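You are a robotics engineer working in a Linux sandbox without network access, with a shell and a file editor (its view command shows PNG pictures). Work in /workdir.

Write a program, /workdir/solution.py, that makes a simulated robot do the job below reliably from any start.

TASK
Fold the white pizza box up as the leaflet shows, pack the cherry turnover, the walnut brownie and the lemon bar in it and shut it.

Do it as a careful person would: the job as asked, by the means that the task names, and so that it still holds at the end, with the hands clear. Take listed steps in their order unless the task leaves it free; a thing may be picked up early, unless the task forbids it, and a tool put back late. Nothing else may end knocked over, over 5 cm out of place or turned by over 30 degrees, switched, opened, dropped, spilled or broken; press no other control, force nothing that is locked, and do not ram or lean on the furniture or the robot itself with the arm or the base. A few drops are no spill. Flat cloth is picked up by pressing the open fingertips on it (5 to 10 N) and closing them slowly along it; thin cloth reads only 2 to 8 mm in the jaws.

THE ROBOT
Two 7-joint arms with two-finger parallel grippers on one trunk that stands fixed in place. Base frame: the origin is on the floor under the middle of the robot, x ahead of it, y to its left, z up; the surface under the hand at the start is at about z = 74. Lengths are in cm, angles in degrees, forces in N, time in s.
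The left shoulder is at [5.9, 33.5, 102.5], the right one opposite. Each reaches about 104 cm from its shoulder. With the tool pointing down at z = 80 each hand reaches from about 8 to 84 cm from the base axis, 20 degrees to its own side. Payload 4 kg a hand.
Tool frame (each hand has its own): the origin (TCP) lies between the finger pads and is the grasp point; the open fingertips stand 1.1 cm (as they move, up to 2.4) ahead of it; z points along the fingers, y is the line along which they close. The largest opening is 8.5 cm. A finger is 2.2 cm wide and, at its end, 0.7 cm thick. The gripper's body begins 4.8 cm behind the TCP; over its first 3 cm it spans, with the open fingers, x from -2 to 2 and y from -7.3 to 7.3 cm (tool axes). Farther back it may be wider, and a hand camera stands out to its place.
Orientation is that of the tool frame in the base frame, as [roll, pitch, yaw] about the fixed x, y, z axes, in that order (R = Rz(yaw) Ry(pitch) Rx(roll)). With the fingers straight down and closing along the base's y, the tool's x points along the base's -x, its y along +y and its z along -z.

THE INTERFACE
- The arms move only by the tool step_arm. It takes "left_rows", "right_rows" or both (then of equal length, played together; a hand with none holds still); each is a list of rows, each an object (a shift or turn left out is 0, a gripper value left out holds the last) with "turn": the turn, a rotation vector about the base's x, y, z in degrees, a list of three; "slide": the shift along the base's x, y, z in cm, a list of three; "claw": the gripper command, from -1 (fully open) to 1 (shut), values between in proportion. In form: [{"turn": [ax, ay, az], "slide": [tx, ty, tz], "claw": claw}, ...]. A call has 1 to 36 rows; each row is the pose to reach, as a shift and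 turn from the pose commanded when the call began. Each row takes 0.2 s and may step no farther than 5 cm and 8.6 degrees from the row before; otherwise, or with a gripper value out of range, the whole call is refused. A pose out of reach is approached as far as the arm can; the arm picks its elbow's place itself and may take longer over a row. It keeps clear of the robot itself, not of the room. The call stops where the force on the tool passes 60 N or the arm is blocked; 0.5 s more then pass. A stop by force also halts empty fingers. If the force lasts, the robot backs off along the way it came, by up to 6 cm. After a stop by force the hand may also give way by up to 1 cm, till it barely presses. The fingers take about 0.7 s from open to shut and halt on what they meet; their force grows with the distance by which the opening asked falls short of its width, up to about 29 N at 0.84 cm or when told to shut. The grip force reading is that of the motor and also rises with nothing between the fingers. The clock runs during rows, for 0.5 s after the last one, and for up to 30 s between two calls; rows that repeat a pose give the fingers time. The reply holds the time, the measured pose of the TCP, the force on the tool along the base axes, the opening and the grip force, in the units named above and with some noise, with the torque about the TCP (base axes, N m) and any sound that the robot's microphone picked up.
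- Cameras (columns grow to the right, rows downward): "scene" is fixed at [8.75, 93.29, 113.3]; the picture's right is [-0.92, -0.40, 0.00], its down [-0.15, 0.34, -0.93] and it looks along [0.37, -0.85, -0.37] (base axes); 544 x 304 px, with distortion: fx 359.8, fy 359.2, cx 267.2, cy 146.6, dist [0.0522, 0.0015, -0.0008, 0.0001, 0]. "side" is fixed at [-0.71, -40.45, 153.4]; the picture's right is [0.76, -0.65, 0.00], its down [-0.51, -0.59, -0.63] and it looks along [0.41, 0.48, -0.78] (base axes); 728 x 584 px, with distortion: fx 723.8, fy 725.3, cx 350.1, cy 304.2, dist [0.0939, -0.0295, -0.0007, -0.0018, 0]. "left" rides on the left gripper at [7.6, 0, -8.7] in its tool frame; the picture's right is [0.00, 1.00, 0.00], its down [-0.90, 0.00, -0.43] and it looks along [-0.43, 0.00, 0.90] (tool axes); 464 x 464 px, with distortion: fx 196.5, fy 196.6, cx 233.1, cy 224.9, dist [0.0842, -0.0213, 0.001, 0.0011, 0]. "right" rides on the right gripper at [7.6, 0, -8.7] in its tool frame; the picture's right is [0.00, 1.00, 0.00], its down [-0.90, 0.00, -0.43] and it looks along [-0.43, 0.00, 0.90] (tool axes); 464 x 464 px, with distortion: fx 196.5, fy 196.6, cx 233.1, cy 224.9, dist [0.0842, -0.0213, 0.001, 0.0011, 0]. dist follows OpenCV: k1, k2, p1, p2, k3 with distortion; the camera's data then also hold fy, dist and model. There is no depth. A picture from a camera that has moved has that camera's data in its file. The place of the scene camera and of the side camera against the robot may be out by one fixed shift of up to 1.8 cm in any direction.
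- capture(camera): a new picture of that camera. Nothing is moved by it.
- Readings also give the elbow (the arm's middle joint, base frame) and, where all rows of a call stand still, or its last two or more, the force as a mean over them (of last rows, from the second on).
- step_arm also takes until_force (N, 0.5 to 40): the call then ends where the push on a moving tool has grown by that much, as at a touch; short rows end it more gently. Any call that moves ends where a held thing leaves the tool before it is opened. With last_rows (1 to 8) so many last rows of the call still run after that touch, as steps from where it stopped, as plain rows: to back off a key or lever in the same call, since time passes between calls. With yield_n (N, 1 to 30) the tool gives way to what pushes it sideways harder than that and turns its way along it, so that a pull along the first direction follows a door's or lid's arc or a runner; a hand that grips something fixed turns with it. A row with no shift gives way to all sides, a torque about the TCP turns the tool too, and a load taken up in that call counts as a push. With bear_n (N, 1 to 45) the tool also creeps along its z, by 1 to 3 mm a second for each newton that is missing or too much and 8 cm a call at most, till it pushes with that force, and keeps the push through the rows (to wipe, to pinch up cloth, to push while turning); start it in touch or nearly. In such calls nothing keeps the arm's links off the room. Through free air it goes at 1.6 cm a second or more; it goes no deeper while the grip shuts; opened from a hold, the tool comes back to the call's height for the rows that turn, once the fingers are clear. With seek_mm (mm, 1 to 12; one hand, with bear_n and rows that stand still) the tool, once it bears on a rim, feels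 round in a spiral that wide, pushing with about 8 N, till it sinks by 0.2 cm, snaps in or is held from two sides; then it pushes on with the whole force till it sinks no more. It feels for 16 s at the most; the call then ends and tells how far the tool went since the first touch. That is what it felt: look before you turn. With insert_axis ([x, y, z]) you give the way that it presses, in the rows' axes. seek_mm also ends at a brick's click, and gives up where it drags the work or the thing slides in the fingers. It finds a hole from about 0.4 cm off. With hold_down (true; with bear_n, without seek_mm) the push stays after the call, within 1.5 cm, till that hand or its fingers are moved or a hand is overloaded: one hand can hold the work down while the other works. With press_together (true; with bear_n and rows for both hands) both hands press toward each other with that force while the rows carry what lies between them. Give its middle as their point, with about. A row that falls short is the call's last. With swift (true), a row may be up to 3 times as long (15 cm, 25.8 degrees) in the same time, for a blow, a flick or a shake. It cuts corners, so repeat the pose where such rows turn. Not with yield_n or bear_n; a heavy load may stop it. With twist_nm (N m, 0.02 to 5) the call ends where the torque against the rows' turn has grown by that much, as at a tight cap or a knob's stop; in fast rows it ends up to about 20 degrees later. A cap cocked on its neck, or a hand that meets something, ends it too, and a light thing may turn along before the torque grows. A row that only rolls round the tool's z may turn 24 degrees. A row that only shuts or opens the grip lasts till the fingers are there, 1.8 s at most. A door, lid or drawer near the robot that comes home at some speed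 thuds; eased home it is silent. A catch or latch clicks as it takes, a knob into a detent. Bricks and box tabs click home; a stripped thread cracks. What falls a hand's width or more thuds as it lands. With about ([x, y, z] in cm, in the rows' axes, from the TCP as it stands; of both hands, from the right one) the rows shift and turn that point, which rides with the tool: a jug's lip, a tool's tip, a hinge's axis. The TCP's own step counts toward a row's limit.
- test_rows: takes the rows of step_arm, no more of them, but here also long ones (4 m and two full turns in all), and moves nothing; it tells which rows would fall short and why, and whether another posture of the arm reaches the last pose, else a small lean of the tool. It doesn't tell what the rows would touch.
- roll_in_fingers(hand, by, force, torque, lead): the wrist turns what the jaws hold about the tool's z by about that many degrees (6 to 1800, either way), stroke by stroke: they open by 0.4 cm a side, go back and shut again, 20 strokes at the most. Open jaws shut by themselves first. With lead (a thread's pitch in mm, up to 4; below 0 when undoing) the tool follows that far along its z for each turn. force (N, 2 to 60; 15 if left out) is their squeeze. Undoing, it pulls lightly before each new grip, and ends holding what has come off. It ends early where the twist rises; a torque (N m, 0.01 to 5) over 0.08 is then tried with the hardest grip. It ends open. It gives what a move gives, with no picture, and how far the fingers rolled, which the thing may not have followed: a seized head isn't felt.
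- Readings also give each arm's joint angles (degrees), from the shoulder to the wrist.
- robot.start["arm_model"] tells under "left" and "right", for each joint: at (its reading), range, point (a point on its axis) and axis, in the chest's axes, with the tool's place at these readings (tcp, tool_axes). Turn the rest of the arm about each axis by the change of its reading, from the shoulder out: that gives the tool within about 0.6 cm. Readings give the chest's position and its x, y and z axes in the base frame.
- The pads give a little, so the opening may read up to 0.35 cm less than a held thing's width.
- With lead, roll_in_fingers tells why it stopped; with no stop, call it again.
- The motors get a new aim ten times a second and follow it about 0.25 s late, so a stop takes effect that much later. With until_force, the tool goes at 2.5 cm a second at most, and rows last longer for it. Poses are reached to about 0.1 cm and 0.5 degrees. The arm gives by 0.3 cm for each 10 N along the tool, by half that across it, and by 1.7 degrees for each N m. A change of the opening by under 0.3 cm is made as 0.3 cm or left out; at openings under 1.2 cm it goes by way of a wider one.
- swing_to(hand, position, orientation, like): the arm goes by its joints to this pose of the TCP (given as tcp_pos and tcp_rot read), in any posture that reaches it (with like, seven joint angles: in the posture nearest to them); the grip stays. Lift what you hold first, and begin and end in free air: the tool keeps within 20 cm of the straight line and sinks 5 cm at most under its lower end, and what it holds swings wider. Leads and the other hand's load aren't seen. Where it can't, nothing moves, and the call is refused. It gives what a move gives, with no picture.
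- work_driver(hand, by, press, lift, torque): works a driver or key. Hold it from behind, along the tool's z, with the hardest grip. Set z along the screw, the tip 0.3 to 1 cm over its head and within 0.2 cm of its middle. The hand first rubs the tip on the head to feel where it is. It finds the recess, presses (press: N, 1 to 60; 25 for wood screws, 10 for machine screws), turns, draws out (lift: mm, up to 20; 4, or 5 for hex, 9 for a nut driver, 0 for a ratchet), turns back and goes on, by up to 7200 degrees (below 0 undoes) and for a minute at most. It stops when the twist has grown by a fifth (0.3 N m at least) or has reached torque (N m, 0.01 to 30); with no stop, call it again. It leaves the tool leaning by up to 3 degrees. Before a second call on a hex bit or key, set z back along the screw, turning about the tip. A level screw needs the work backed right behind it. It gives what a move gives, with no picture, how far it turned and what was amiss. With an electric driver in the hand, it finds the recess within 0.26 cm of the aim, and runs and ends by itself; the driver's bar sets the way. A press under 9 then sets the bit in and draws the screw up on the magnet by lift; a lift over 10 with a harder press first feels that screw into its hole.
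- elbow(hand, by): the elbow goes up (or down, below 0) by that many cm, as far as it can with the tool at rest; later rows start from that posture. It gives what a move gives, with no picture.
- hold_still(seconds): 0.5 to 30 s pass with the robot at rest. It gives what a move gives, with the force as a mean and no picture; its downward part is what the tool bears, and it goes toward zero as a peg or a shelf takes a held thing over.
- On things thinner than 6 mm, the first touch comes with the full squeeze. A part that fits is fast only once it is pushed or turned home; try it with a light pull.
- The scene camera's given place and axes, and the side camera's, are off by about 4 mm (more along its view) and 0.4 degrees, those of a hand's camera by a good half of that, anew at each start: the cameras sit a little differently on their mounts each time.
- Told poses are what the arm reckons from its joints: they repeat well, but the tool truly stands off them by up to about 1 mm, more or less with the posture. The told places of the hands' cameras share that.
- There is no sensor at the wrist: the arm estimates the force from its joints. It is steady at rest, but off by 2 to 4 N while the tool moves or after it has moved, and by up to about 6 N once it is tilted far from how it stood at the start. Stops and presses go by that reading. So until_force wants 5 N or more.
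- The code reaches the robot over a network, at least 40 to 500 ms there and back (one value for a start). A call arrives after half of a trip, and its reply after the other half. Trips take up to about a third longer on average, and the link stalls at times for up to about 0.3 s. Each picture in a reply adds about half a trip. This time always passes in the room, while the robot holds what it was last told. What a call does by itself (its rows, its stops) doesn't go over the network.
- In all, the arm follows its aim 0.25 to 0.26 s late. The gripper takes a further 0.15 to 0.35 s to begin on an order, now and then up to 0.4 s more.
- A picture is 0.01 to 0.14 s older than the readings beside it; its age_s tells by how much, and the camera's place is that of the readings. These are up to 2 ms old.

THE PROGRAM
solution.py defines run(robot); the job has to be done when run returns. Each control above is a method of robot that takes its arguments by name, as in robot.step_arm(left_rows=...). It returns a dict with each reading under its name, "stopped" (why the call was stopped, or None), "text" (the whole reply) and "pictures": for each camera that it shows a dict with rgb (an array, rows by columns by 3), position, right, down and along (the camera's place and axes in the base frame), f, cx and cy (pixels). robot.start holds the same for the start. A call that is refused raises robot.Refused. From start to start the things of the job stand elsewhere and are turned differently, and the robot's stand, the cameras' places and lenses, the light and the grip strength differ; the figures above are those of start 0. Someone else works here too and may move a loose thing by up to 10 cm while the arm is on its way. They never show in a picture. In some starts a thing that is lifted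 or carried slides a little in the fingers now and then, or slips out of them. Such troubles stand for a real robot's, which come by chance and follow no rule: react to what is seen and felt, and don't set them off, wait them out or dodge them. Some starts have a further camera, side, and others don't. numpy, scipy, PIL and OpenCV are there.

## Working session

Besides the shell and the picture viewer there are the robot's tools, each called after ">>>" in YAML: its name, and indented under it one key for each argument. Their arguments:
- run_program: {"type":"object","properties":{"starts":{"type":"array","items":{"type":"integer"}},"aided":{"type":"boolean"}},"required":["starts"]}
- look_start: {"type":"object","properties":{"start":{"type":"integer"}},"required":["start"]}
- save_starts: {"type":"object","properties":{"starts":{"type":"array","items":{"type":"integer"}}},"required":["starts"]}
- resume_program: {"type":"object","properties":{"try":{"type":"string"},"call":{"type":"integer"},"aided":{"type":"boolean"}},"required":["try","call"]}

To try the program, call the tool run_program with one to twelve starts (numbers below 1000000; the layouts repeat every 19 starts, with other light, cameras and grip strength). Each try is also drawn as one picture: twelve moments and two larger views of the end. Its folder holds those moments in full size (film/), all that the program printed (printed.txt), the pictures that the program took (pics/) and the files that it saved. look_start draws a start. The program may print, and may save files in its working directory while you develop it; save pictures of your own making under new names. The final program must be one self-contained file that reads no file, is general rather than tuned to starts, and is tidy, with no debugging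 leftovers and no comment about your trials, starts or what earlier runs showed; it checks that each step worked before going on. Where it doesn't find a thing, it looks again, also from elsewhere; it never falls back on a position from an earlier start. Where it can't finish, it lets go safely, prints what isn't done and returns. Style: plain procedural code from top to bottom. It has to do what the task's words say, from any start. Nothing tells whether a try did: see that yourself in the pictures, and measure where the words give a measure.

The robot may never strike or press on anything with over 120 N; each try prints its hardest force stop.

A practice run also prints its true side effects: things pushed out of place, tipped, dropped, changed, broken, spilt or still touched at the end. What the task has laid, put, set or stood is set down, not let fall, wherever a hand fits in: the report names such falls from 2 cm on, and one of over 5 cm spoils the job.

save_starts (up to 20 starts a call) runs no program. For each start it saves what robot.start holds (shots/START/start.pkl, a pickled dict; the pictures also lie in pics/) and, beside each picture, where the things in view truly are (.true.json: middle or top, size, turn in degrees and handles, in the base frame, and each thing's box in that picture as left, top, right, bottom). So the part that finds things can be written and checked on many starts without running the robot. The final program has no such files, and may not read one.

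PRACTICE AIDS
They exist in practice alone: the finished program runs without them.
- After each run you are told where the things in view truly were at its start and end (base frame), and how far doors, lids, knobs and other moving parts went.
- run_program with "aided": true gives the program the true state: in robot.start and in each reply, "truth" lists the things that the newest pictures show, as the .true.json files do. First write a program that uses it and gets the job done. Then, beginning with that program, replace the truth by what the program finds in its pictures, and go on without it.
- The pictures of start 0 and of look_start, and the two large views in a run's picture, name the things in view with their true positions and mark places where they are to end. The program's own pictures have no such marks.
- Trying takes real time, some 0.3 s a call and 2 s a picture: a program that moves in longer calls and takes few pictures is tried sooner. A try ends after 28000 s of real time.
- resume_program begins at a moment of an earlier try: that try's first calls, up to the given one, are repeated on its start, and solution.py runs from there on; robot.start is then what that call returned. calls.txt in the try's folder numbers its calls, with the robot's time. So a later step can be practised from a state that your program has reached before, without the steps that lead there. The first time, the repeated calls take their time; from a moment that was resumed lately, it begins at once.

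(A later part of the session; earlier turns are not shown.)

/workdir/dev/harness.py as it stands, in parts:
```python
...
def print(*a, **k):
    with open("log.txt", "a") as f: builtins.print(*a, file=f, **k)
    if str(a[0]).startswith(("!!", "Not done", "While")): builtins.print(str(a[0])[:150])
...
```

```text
truly, parts that move: white pizza box back wall turns from 90 (shut) to 0 (open) degrees: -0 at the start, -1.4 to 90.7 on the way, 89.7 at the end; white pizza box right back ear turns from 90 (shut) to 0 (open) degrees: 0 at the start, -57.5 to 160 on the way, 94.5 at the end; white pizza box left back ear turns from 90 (shut) to 0 (open) degrees: 0 at the start, -36.5 to 160.4 on the way, 94.2 at the end; white pizza box lid turns from 90 (shut) to 0 (open) degrees: 0 at the start, -0.7 to 92.4 on the way, 92.4 at the end; white pizza box right side turns from 90 (shut) to 0 (open) degrees: 0 at the start, 0 to 154.2 on the way, 89.8 at the end; white pizza box left side turns from 90 (shut) to 0 (open) degrees: 0 at the start, 0 to 148.6 on the way, 89.6 at the end; white pizza box right lid wing turns from 90 (shut) to 0 (open) degrees: 0 at the start, 0 to 146.8 on the way, 87.8 at the end; white pizza box left lid wing turns from 90 (shut) to 0 (open) degrees: 0 at the start, 0 to 146.2 on the way, 87.8 at the end
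The box is folded, packed and shut.

start 275: the program ran to its end; ended at 1198 s after 437 calls; force stops 0; side effects: none; picture: runs/071_start275/film.png
truly, at the start (base frame, cm): white pizza box middle [52.4, 17.1, 74.1], turned 15.0 degrees; cherry turnover middle [66.7, -23.5, 75.0], turned -1.0 degrees; white pizza box inside top [52.4, 17.3, 74.3], turned 15.0 degrees; walnut brownie middle [46.2, -25.2, 74.9], turned 27.0 degrees; lemon bar middle [66.5, -32.0, 75.0], turned -47.0 degrees; white pizza box front wall middle [55.6, 5.5, 74.1], turned to -0.0 degrees (shut 90.0, open 0.0); white pizza box wall top middle [56.3, 2.8, 74.1], turned to -0.0 degrees (shut 90.0, open 0.0); white pizza box left side middle [41.2, 14.1, 74.1], turned to 0.0 degrees (shut 90.0, open 0.0); white pizza box right side middle [63.6, 20.1, 74.1], turned to 0.0 degrees (shut 90.0, open 0.0); white pizza box left front ear middle [44.4, 2.3, 74.1], turned to -0.0 degrees (shut 90.0, open 0.0); white pizza box inner wall middle [57.0, 0.2, 74.1], turned to 0.0 degrees (shut 90.0, open 0.0); white pizza box right front ear middle [66.8, 8.3, 74.1], turned to -0.0 degrees (shut 90.0, open 0.0); white pizza box back wall middle [49.3, 28.8, 74.1], turned to -0.0 degrees (shut 90.0, open 0.0); white pizza box left back ear middle [38.1, 25.7, 74.1], turned to 0.0 degrees (shut 90.0, open 0.0); white pizza box right back ear middle [60.4, 31.7, 74.1], turned to 0.0 degrees (shut 90.0, open 0.0); white pizza box lid middle [46.3, 40.0, 74.1], turned to -0.0 degrees (shut 90.0, open 0.0)
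truly, at the end (base frame, cm): white pizza box middle [51.3, 7.3, 74.1], turned -1.0 degrees; cherry turnover middle [51.2, 3.4, 75.3], turned -1.0 degrees; white pizza box inside top [51.3, 7.5, 74.3], turned -1.0 degrees; walnut brownie middle [54.7, 10.5, 75.2], turned 89.0 degrees; lemon bar middle [47.9, 10.8, 75.3], turned -91.0 degrees; white pizza box wall top middle [51.2, -2.0, 79.0], turned to 86.7 degrees (shut 90.0, open 0.0); white pizza box lid middle [51.3, 7.8, 78.6], turned to 92.0 degrees (shut 90.0, open 0.0); white pizza box inner wall middle [51.2, -1.7, 76.6], turned to 92.5 degrees (shut 90.0, open 0.0); white pizza box front wall middle [51.2, -2.4, 76.6], turned to 89.4 degrees (shut 90.0, open 0.0); white pizza box lid flap middle [51.2, -1.3, 76.3], turned to 88.3 degrees (shut 90.0, open 0.0); white pizza box left front ear middle [44.9, -2.0, 76.6], turned to 89.6 degrees (shut 90.0, open 0.0); white pizza box left lid wing middle [42.5, 7.6, 76.7], turned to 87.8 degrees (shut 90.0, open 0.0); white pizza box right lid wing middle [60.0, 7.5, 76.7], turned to 87.8 degrees (shut 90.0, open 0.0); white pizza box left side middle [42.1, 7.4, 76.6], turned to 89.6 degrees (shut 90.0, open 0.0); white pizza box right side middle [60.4, 7.2, 76.6], turned to 89.6 degrees (shut 90.0, open 0.0); white pizza box back wall middle [51.4, 17.0, 76.6], turned to 90.1 degrees (shut 90.0, open 0.0)
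truly, parts that move: white pizza box front wall turns from 90 (shut) to 0 (open) degrees: -0 at the start, -0 to 91.2 on the way, 89.4 at the end; white pizza box wall top turns from 90 (shut) to 0 (open) degrees: -0 at the start, -0 to 91 on the way, 86.7 at the end; white pizza box left side turns from 90 (shut) to 0 (open) degrees: 0 at the start, 0 to 146.8 on the way, 89.6 at the end; white pizza box right side turns from 90 (shut) to 0 (open) degrees: 0 at the start, 0 to 149.1 on the way, 89.6 at the end; white pizza box left front ear turns from 90 (shut) to 0 (open) degrees: -0 at the start, -28.3 to 137.5 on the way, 89.6 at the end; white pizza box inner wall turns from 90 (shut) to 0 (open) degrees: 0 at the start, 0 to 120.3 on the way, 92.5 at the end; white pizza box right front ear turns from 90 (shut) to 0 (open) degrees: -0 at the start, -38.3 to 138.6 on the way, 89.6 at the end; white pizza box back wall turns from 90 (shut) to 0 (open) degrees: -0 at the start, -0.5 to 90.7 on the way, 90.1 at the end
The box is folded, packed and shut.
```

```bash
cd /workdir && cmp solution.py dev/bak/final_071.py && echo same && wc -l solution.py && python -m py_compile solution.py && grep -nE "open\(|truth|pickle|imwrite|np\.save|np\.load|harness|start [0-9]+" solution.py | head -20; ls runs/071 | head -40
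```

```text
same
1319 solution.pyls: cannot access 'runs/071': No such file or directory
```

```bash
cd /workdir && grep -nE "#" solution.py | head -120; tail -80 solution.py
```

```text
14:CARD = 0.14          # half the card's thickness
15:CELL = 0.5           # cell of the table maps
17:S = {}               # what the program knows: the robot, its aims, the box's pose and creases
45:# ---------------------------------------------------------------- shapes
51:# The blank's panels: the panel it hangs on, a point on its crease, its outward way and its outline.
83:# The pastries: the solid (x is its length), the opening that holds it gently and its place in the box.
107:# ---------------------------------------------------------------- seeing
282:# ---------------------------------------------------------------- moving
287:POSTURE = {"left": [-30, 25, -45, 90, 20, 85, 60], "right": [-25, 25, -45, 90, 20, 85, 60]}     # joints mid-range
290:FACE = 1.1           # half a finger's width
466:# ---------------------------------------------------------------- finding things
672:# ---------------------------------------------------------------- holding and moving the box
742:# ---------------------------------------------------------------- folding
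744:EAR_BACK = -20       # the floor bends a side's ears back as the side is folded over
1028:# ---------------------------------------------------------------- packing
1137:# ---------------------------------------------------------------- shutting
1257:# ---------------------------------------------------------------- the job
    look_at_lid()
    if S["creases"]["back"] < 70:
        place_box(BOX_AREAS + [(0, 16, 0, 33)], [("right", (0, -9))])
        hold_front_wall()
    else:
        park("right", 26)
    if S["creases"]["back"] < 20:
        stand_back_wall()
    if S["creases"]["lid"] < 85:
        push_lid_over()
        tuck_flap()
    wait(10)
    look_at_lid()
    if S["creases"]["lid"] < 85:
        raise Failed("the lid does not stay down")


# ---------------------------------------------------------------- the job

def let_go():
    """Set down what is carried, take both hands off the box and bring them back to their own sides."""
    if carrying():
        p, R = S["right"]
        play("right", rows_along((p, R), [(p - (fingertip("right")[2] - 0.5) * Z, R, None)], 0.4, 8)[:36], until_force=6)
    S["load"] = False
    if S["holder"]:
        release()
    for hand in OTHER:
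        set_opening(hand, min(opening(hand) + 2, OPEN))
        p, R = S[hand]
        play(hand, rows_along((p, R), [(p - 5 * R[:, 2], R, None)], 1.0, 8))
    for hand in OTHER:
        try:
            park(hand, 26)
        except Failed:
            take_posture(hand)


STEPS = [
    ("finding the blank", survey),
    ("folding the near side", fold_near_side),
    ("folding the far side", fold_far_side),
    ("folding the back ears", fold_back_ears),
    ("folding the front ears", fold_front_ears),
    ("raising the front wall", raise_front),
    ("locking the front wall", lock_front),
    ("folding the far wing", fold_far_wing),
    ("folding the near wing", fold_near_wing),
    ("folding the flap", fold_flap),
    ("packing the cherry turnover", lambda: pack("cherry turnover")),
    ("packing the walnut brownie", lambda: pack("walnut brownie")),
    ("packing the lemon bar", lambda: pack("lemon bar")),
    ("shutting the lid", shut_lid),
]


def succeeds(robot, title, step):
    try:
        step()
    except (Failed, robot.Refused, ValueError, cv2.error) as trouble:
        print("While %s: %s." % (title, trouble))
        return False
    return True


def run(robot):
    S.update(robot=robot, reply=robot.start, mount={}, creases=dict.fromkeys(PANELS, 0), packed={}, holder=None,
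             load=False, clicks=0, edge=0, clear=np.zeros((len(MAP_X), len(MAP_Y)), bool))
    for hand in OTHER:
        S[hand] = measured(hand)
    for k, (title, step) in enumerate(STEPS):
        expect({})
        for _ in range(6):
            if succeeds(robot, title, step):
                break
            succeeds(robot, "letting go", let_go)
        else:
            print("Not done: " + ", ".join(title for title, _ in STEPS[k:]) + ".")
            return
    print("The box is folded, packed and shut.")
```

```bash
cd /workdir && ls runs/071_start258 runs/071_start258/film; for d in runs/071_*; do echo "== $d"; cat $d/printed.txt; done
```

```text
runs/071_start258:
calls.txt
film
film.png
pics
printed.txt
solution.py

runs/071_start258/film:
00_0s.png
01_41s.png
02_75s.png
03_140s.png
04_197s.png
05_292s.png
06_462s.png
07_639s.png
08_866s.png
09_1018s.png
10_1188s.png
11_1360s.png
== runs/071_start258
While packing the cherry turnover: the pastry has slipped out of the fingers.
The box is folded, packed and shut.
== runs/071_start259
While packing the lemon bar: the pastry has slipped out of the fingers.
The box is folded, packed and shut.
== runs/071_start260
The box is folded, packed and shut.
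== runs/071_start261
The box is folded, packed and shut.
== runs/071_start262
The box is folded, packed and shut.
== runs/071_start263
While packing the lemon bar: the pastry has slipped out of the fingers.
The box is folded, packed and shut.
== runs/071_start264
The box is folded, packed and shut.
== runs/071_start265
While raising the front wall: something lies in the way of the fingers.
While packing the lemon bar: the pastry has slipped out of the fingers.
The box is folded, packed and shut.
== runs/071_start267
The box is folded, packed and shut.
== runs/071_start269
The box is folded, packed and shut.
== runs/071_start273
The box is folded, packed and shut.
== runs/071_start275
The box is folded, packed and shut.
```

```bash
cd /workdir && cmp solution.py runs/071_start258/solution.py && echo same && python -c "
from PIL import Image, ImageDraw
import glob
ds=sorted(glob.glob('runs/071_*'))
ims=[Image.open(sorted(glob.glob(d+'/film/*'))[-1]).convert('RGB') for d in ds]
print([i.size for i in ims], Image.open(ds[0]+'/film.png').size)
W,H=520,390
M=Image.new('RGB',(W*4,H*3))
for k,(d,i) in enumerate(zip(ds,ims)):
    i.thumbnail((W,H)); ImageDraw.Draw(i).text((5,5),d[-3:],fill=(255,0,0)); M.paste(i,((k%4)*W,(k//4)*H))
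M.save('dev/end_071.png')
"
```

```text
same
[(640, 400), (640, 400), (640, 400), (640, 400), (640, 400), (640, 400), (640, 400), (640, 400), (640, 400), (640, 400), (640, 400), (640, 400)] (1280, 1000)
```

View /workdir/dev/end_071.png

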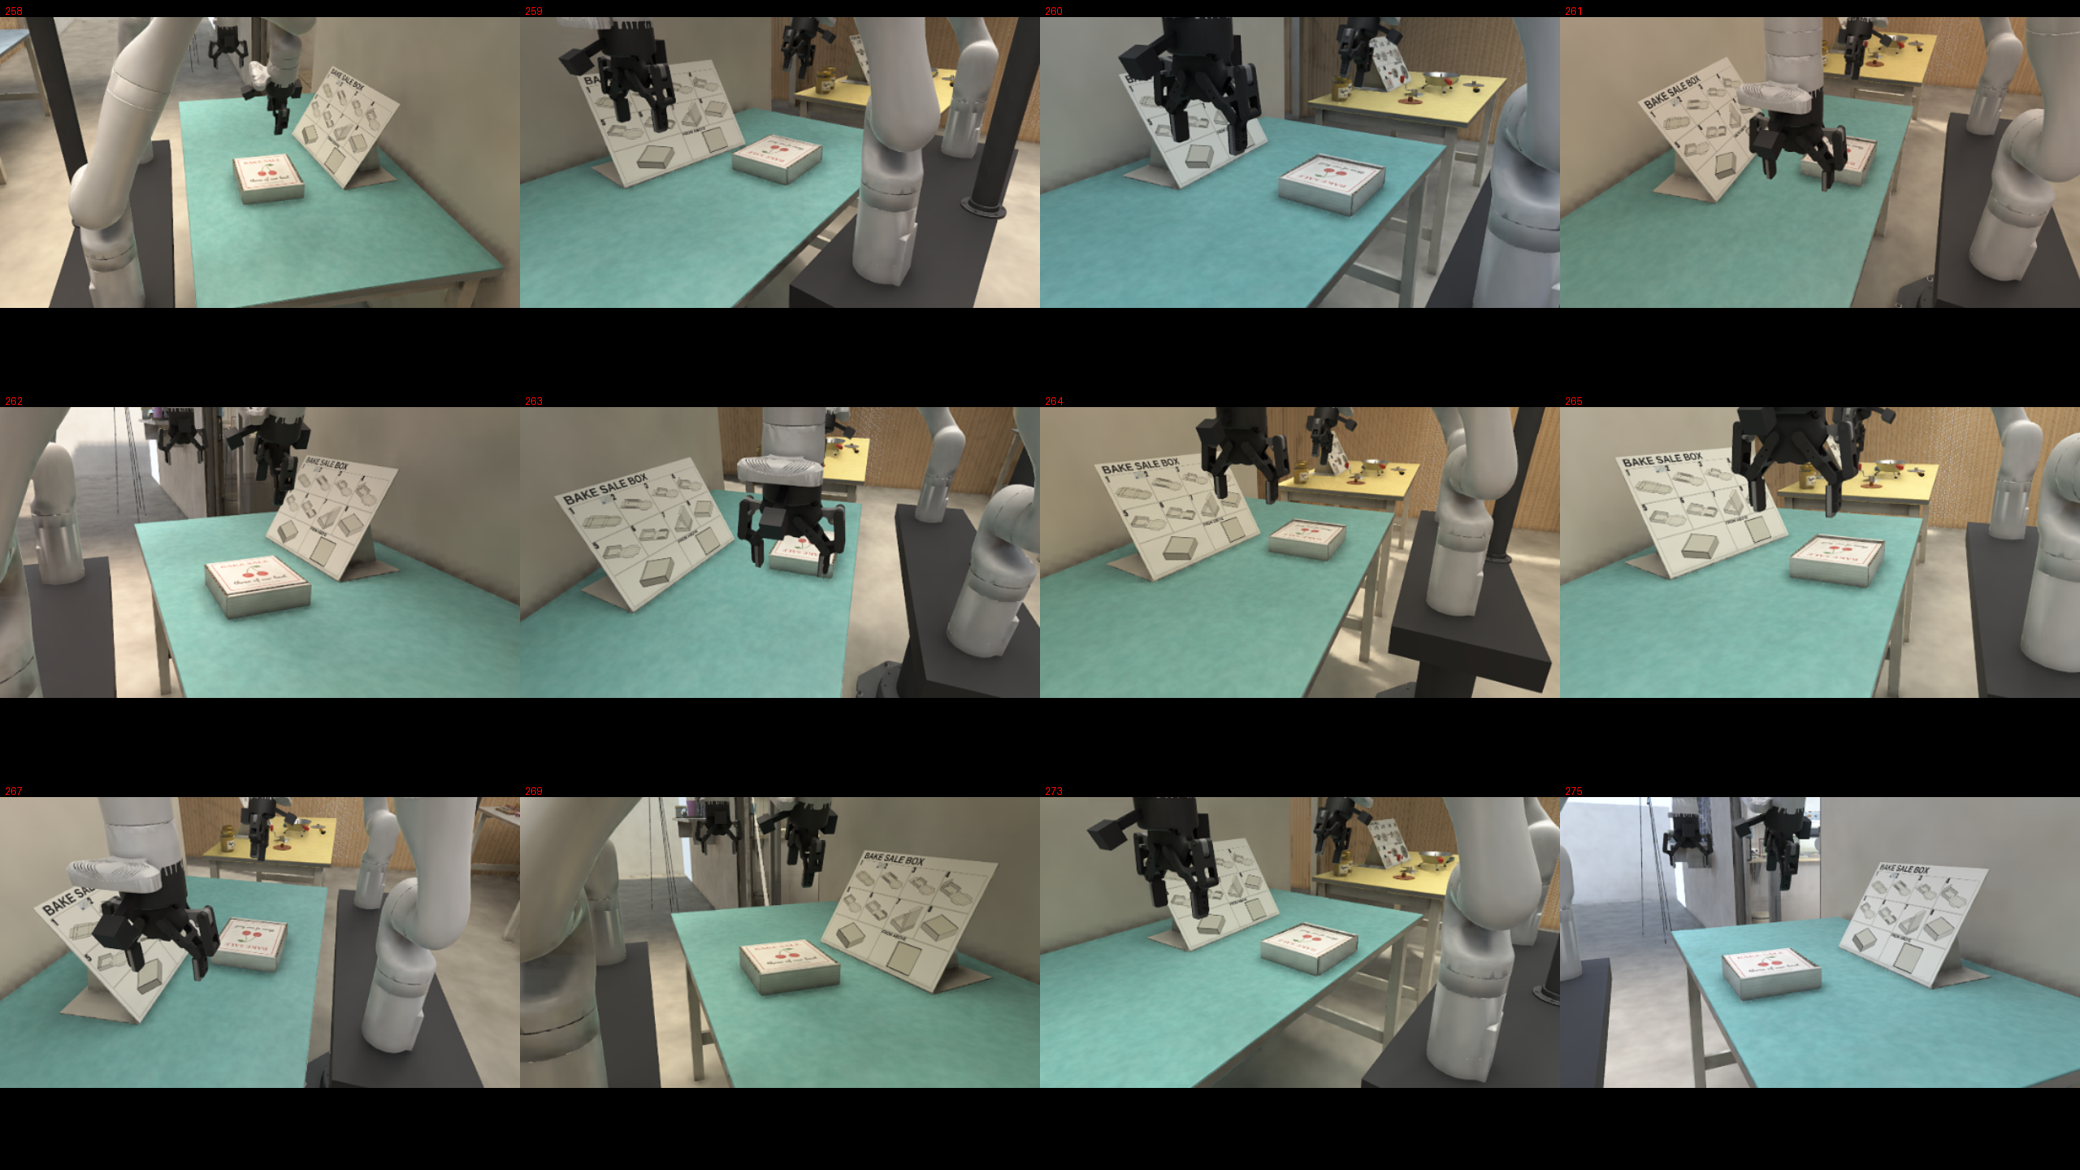

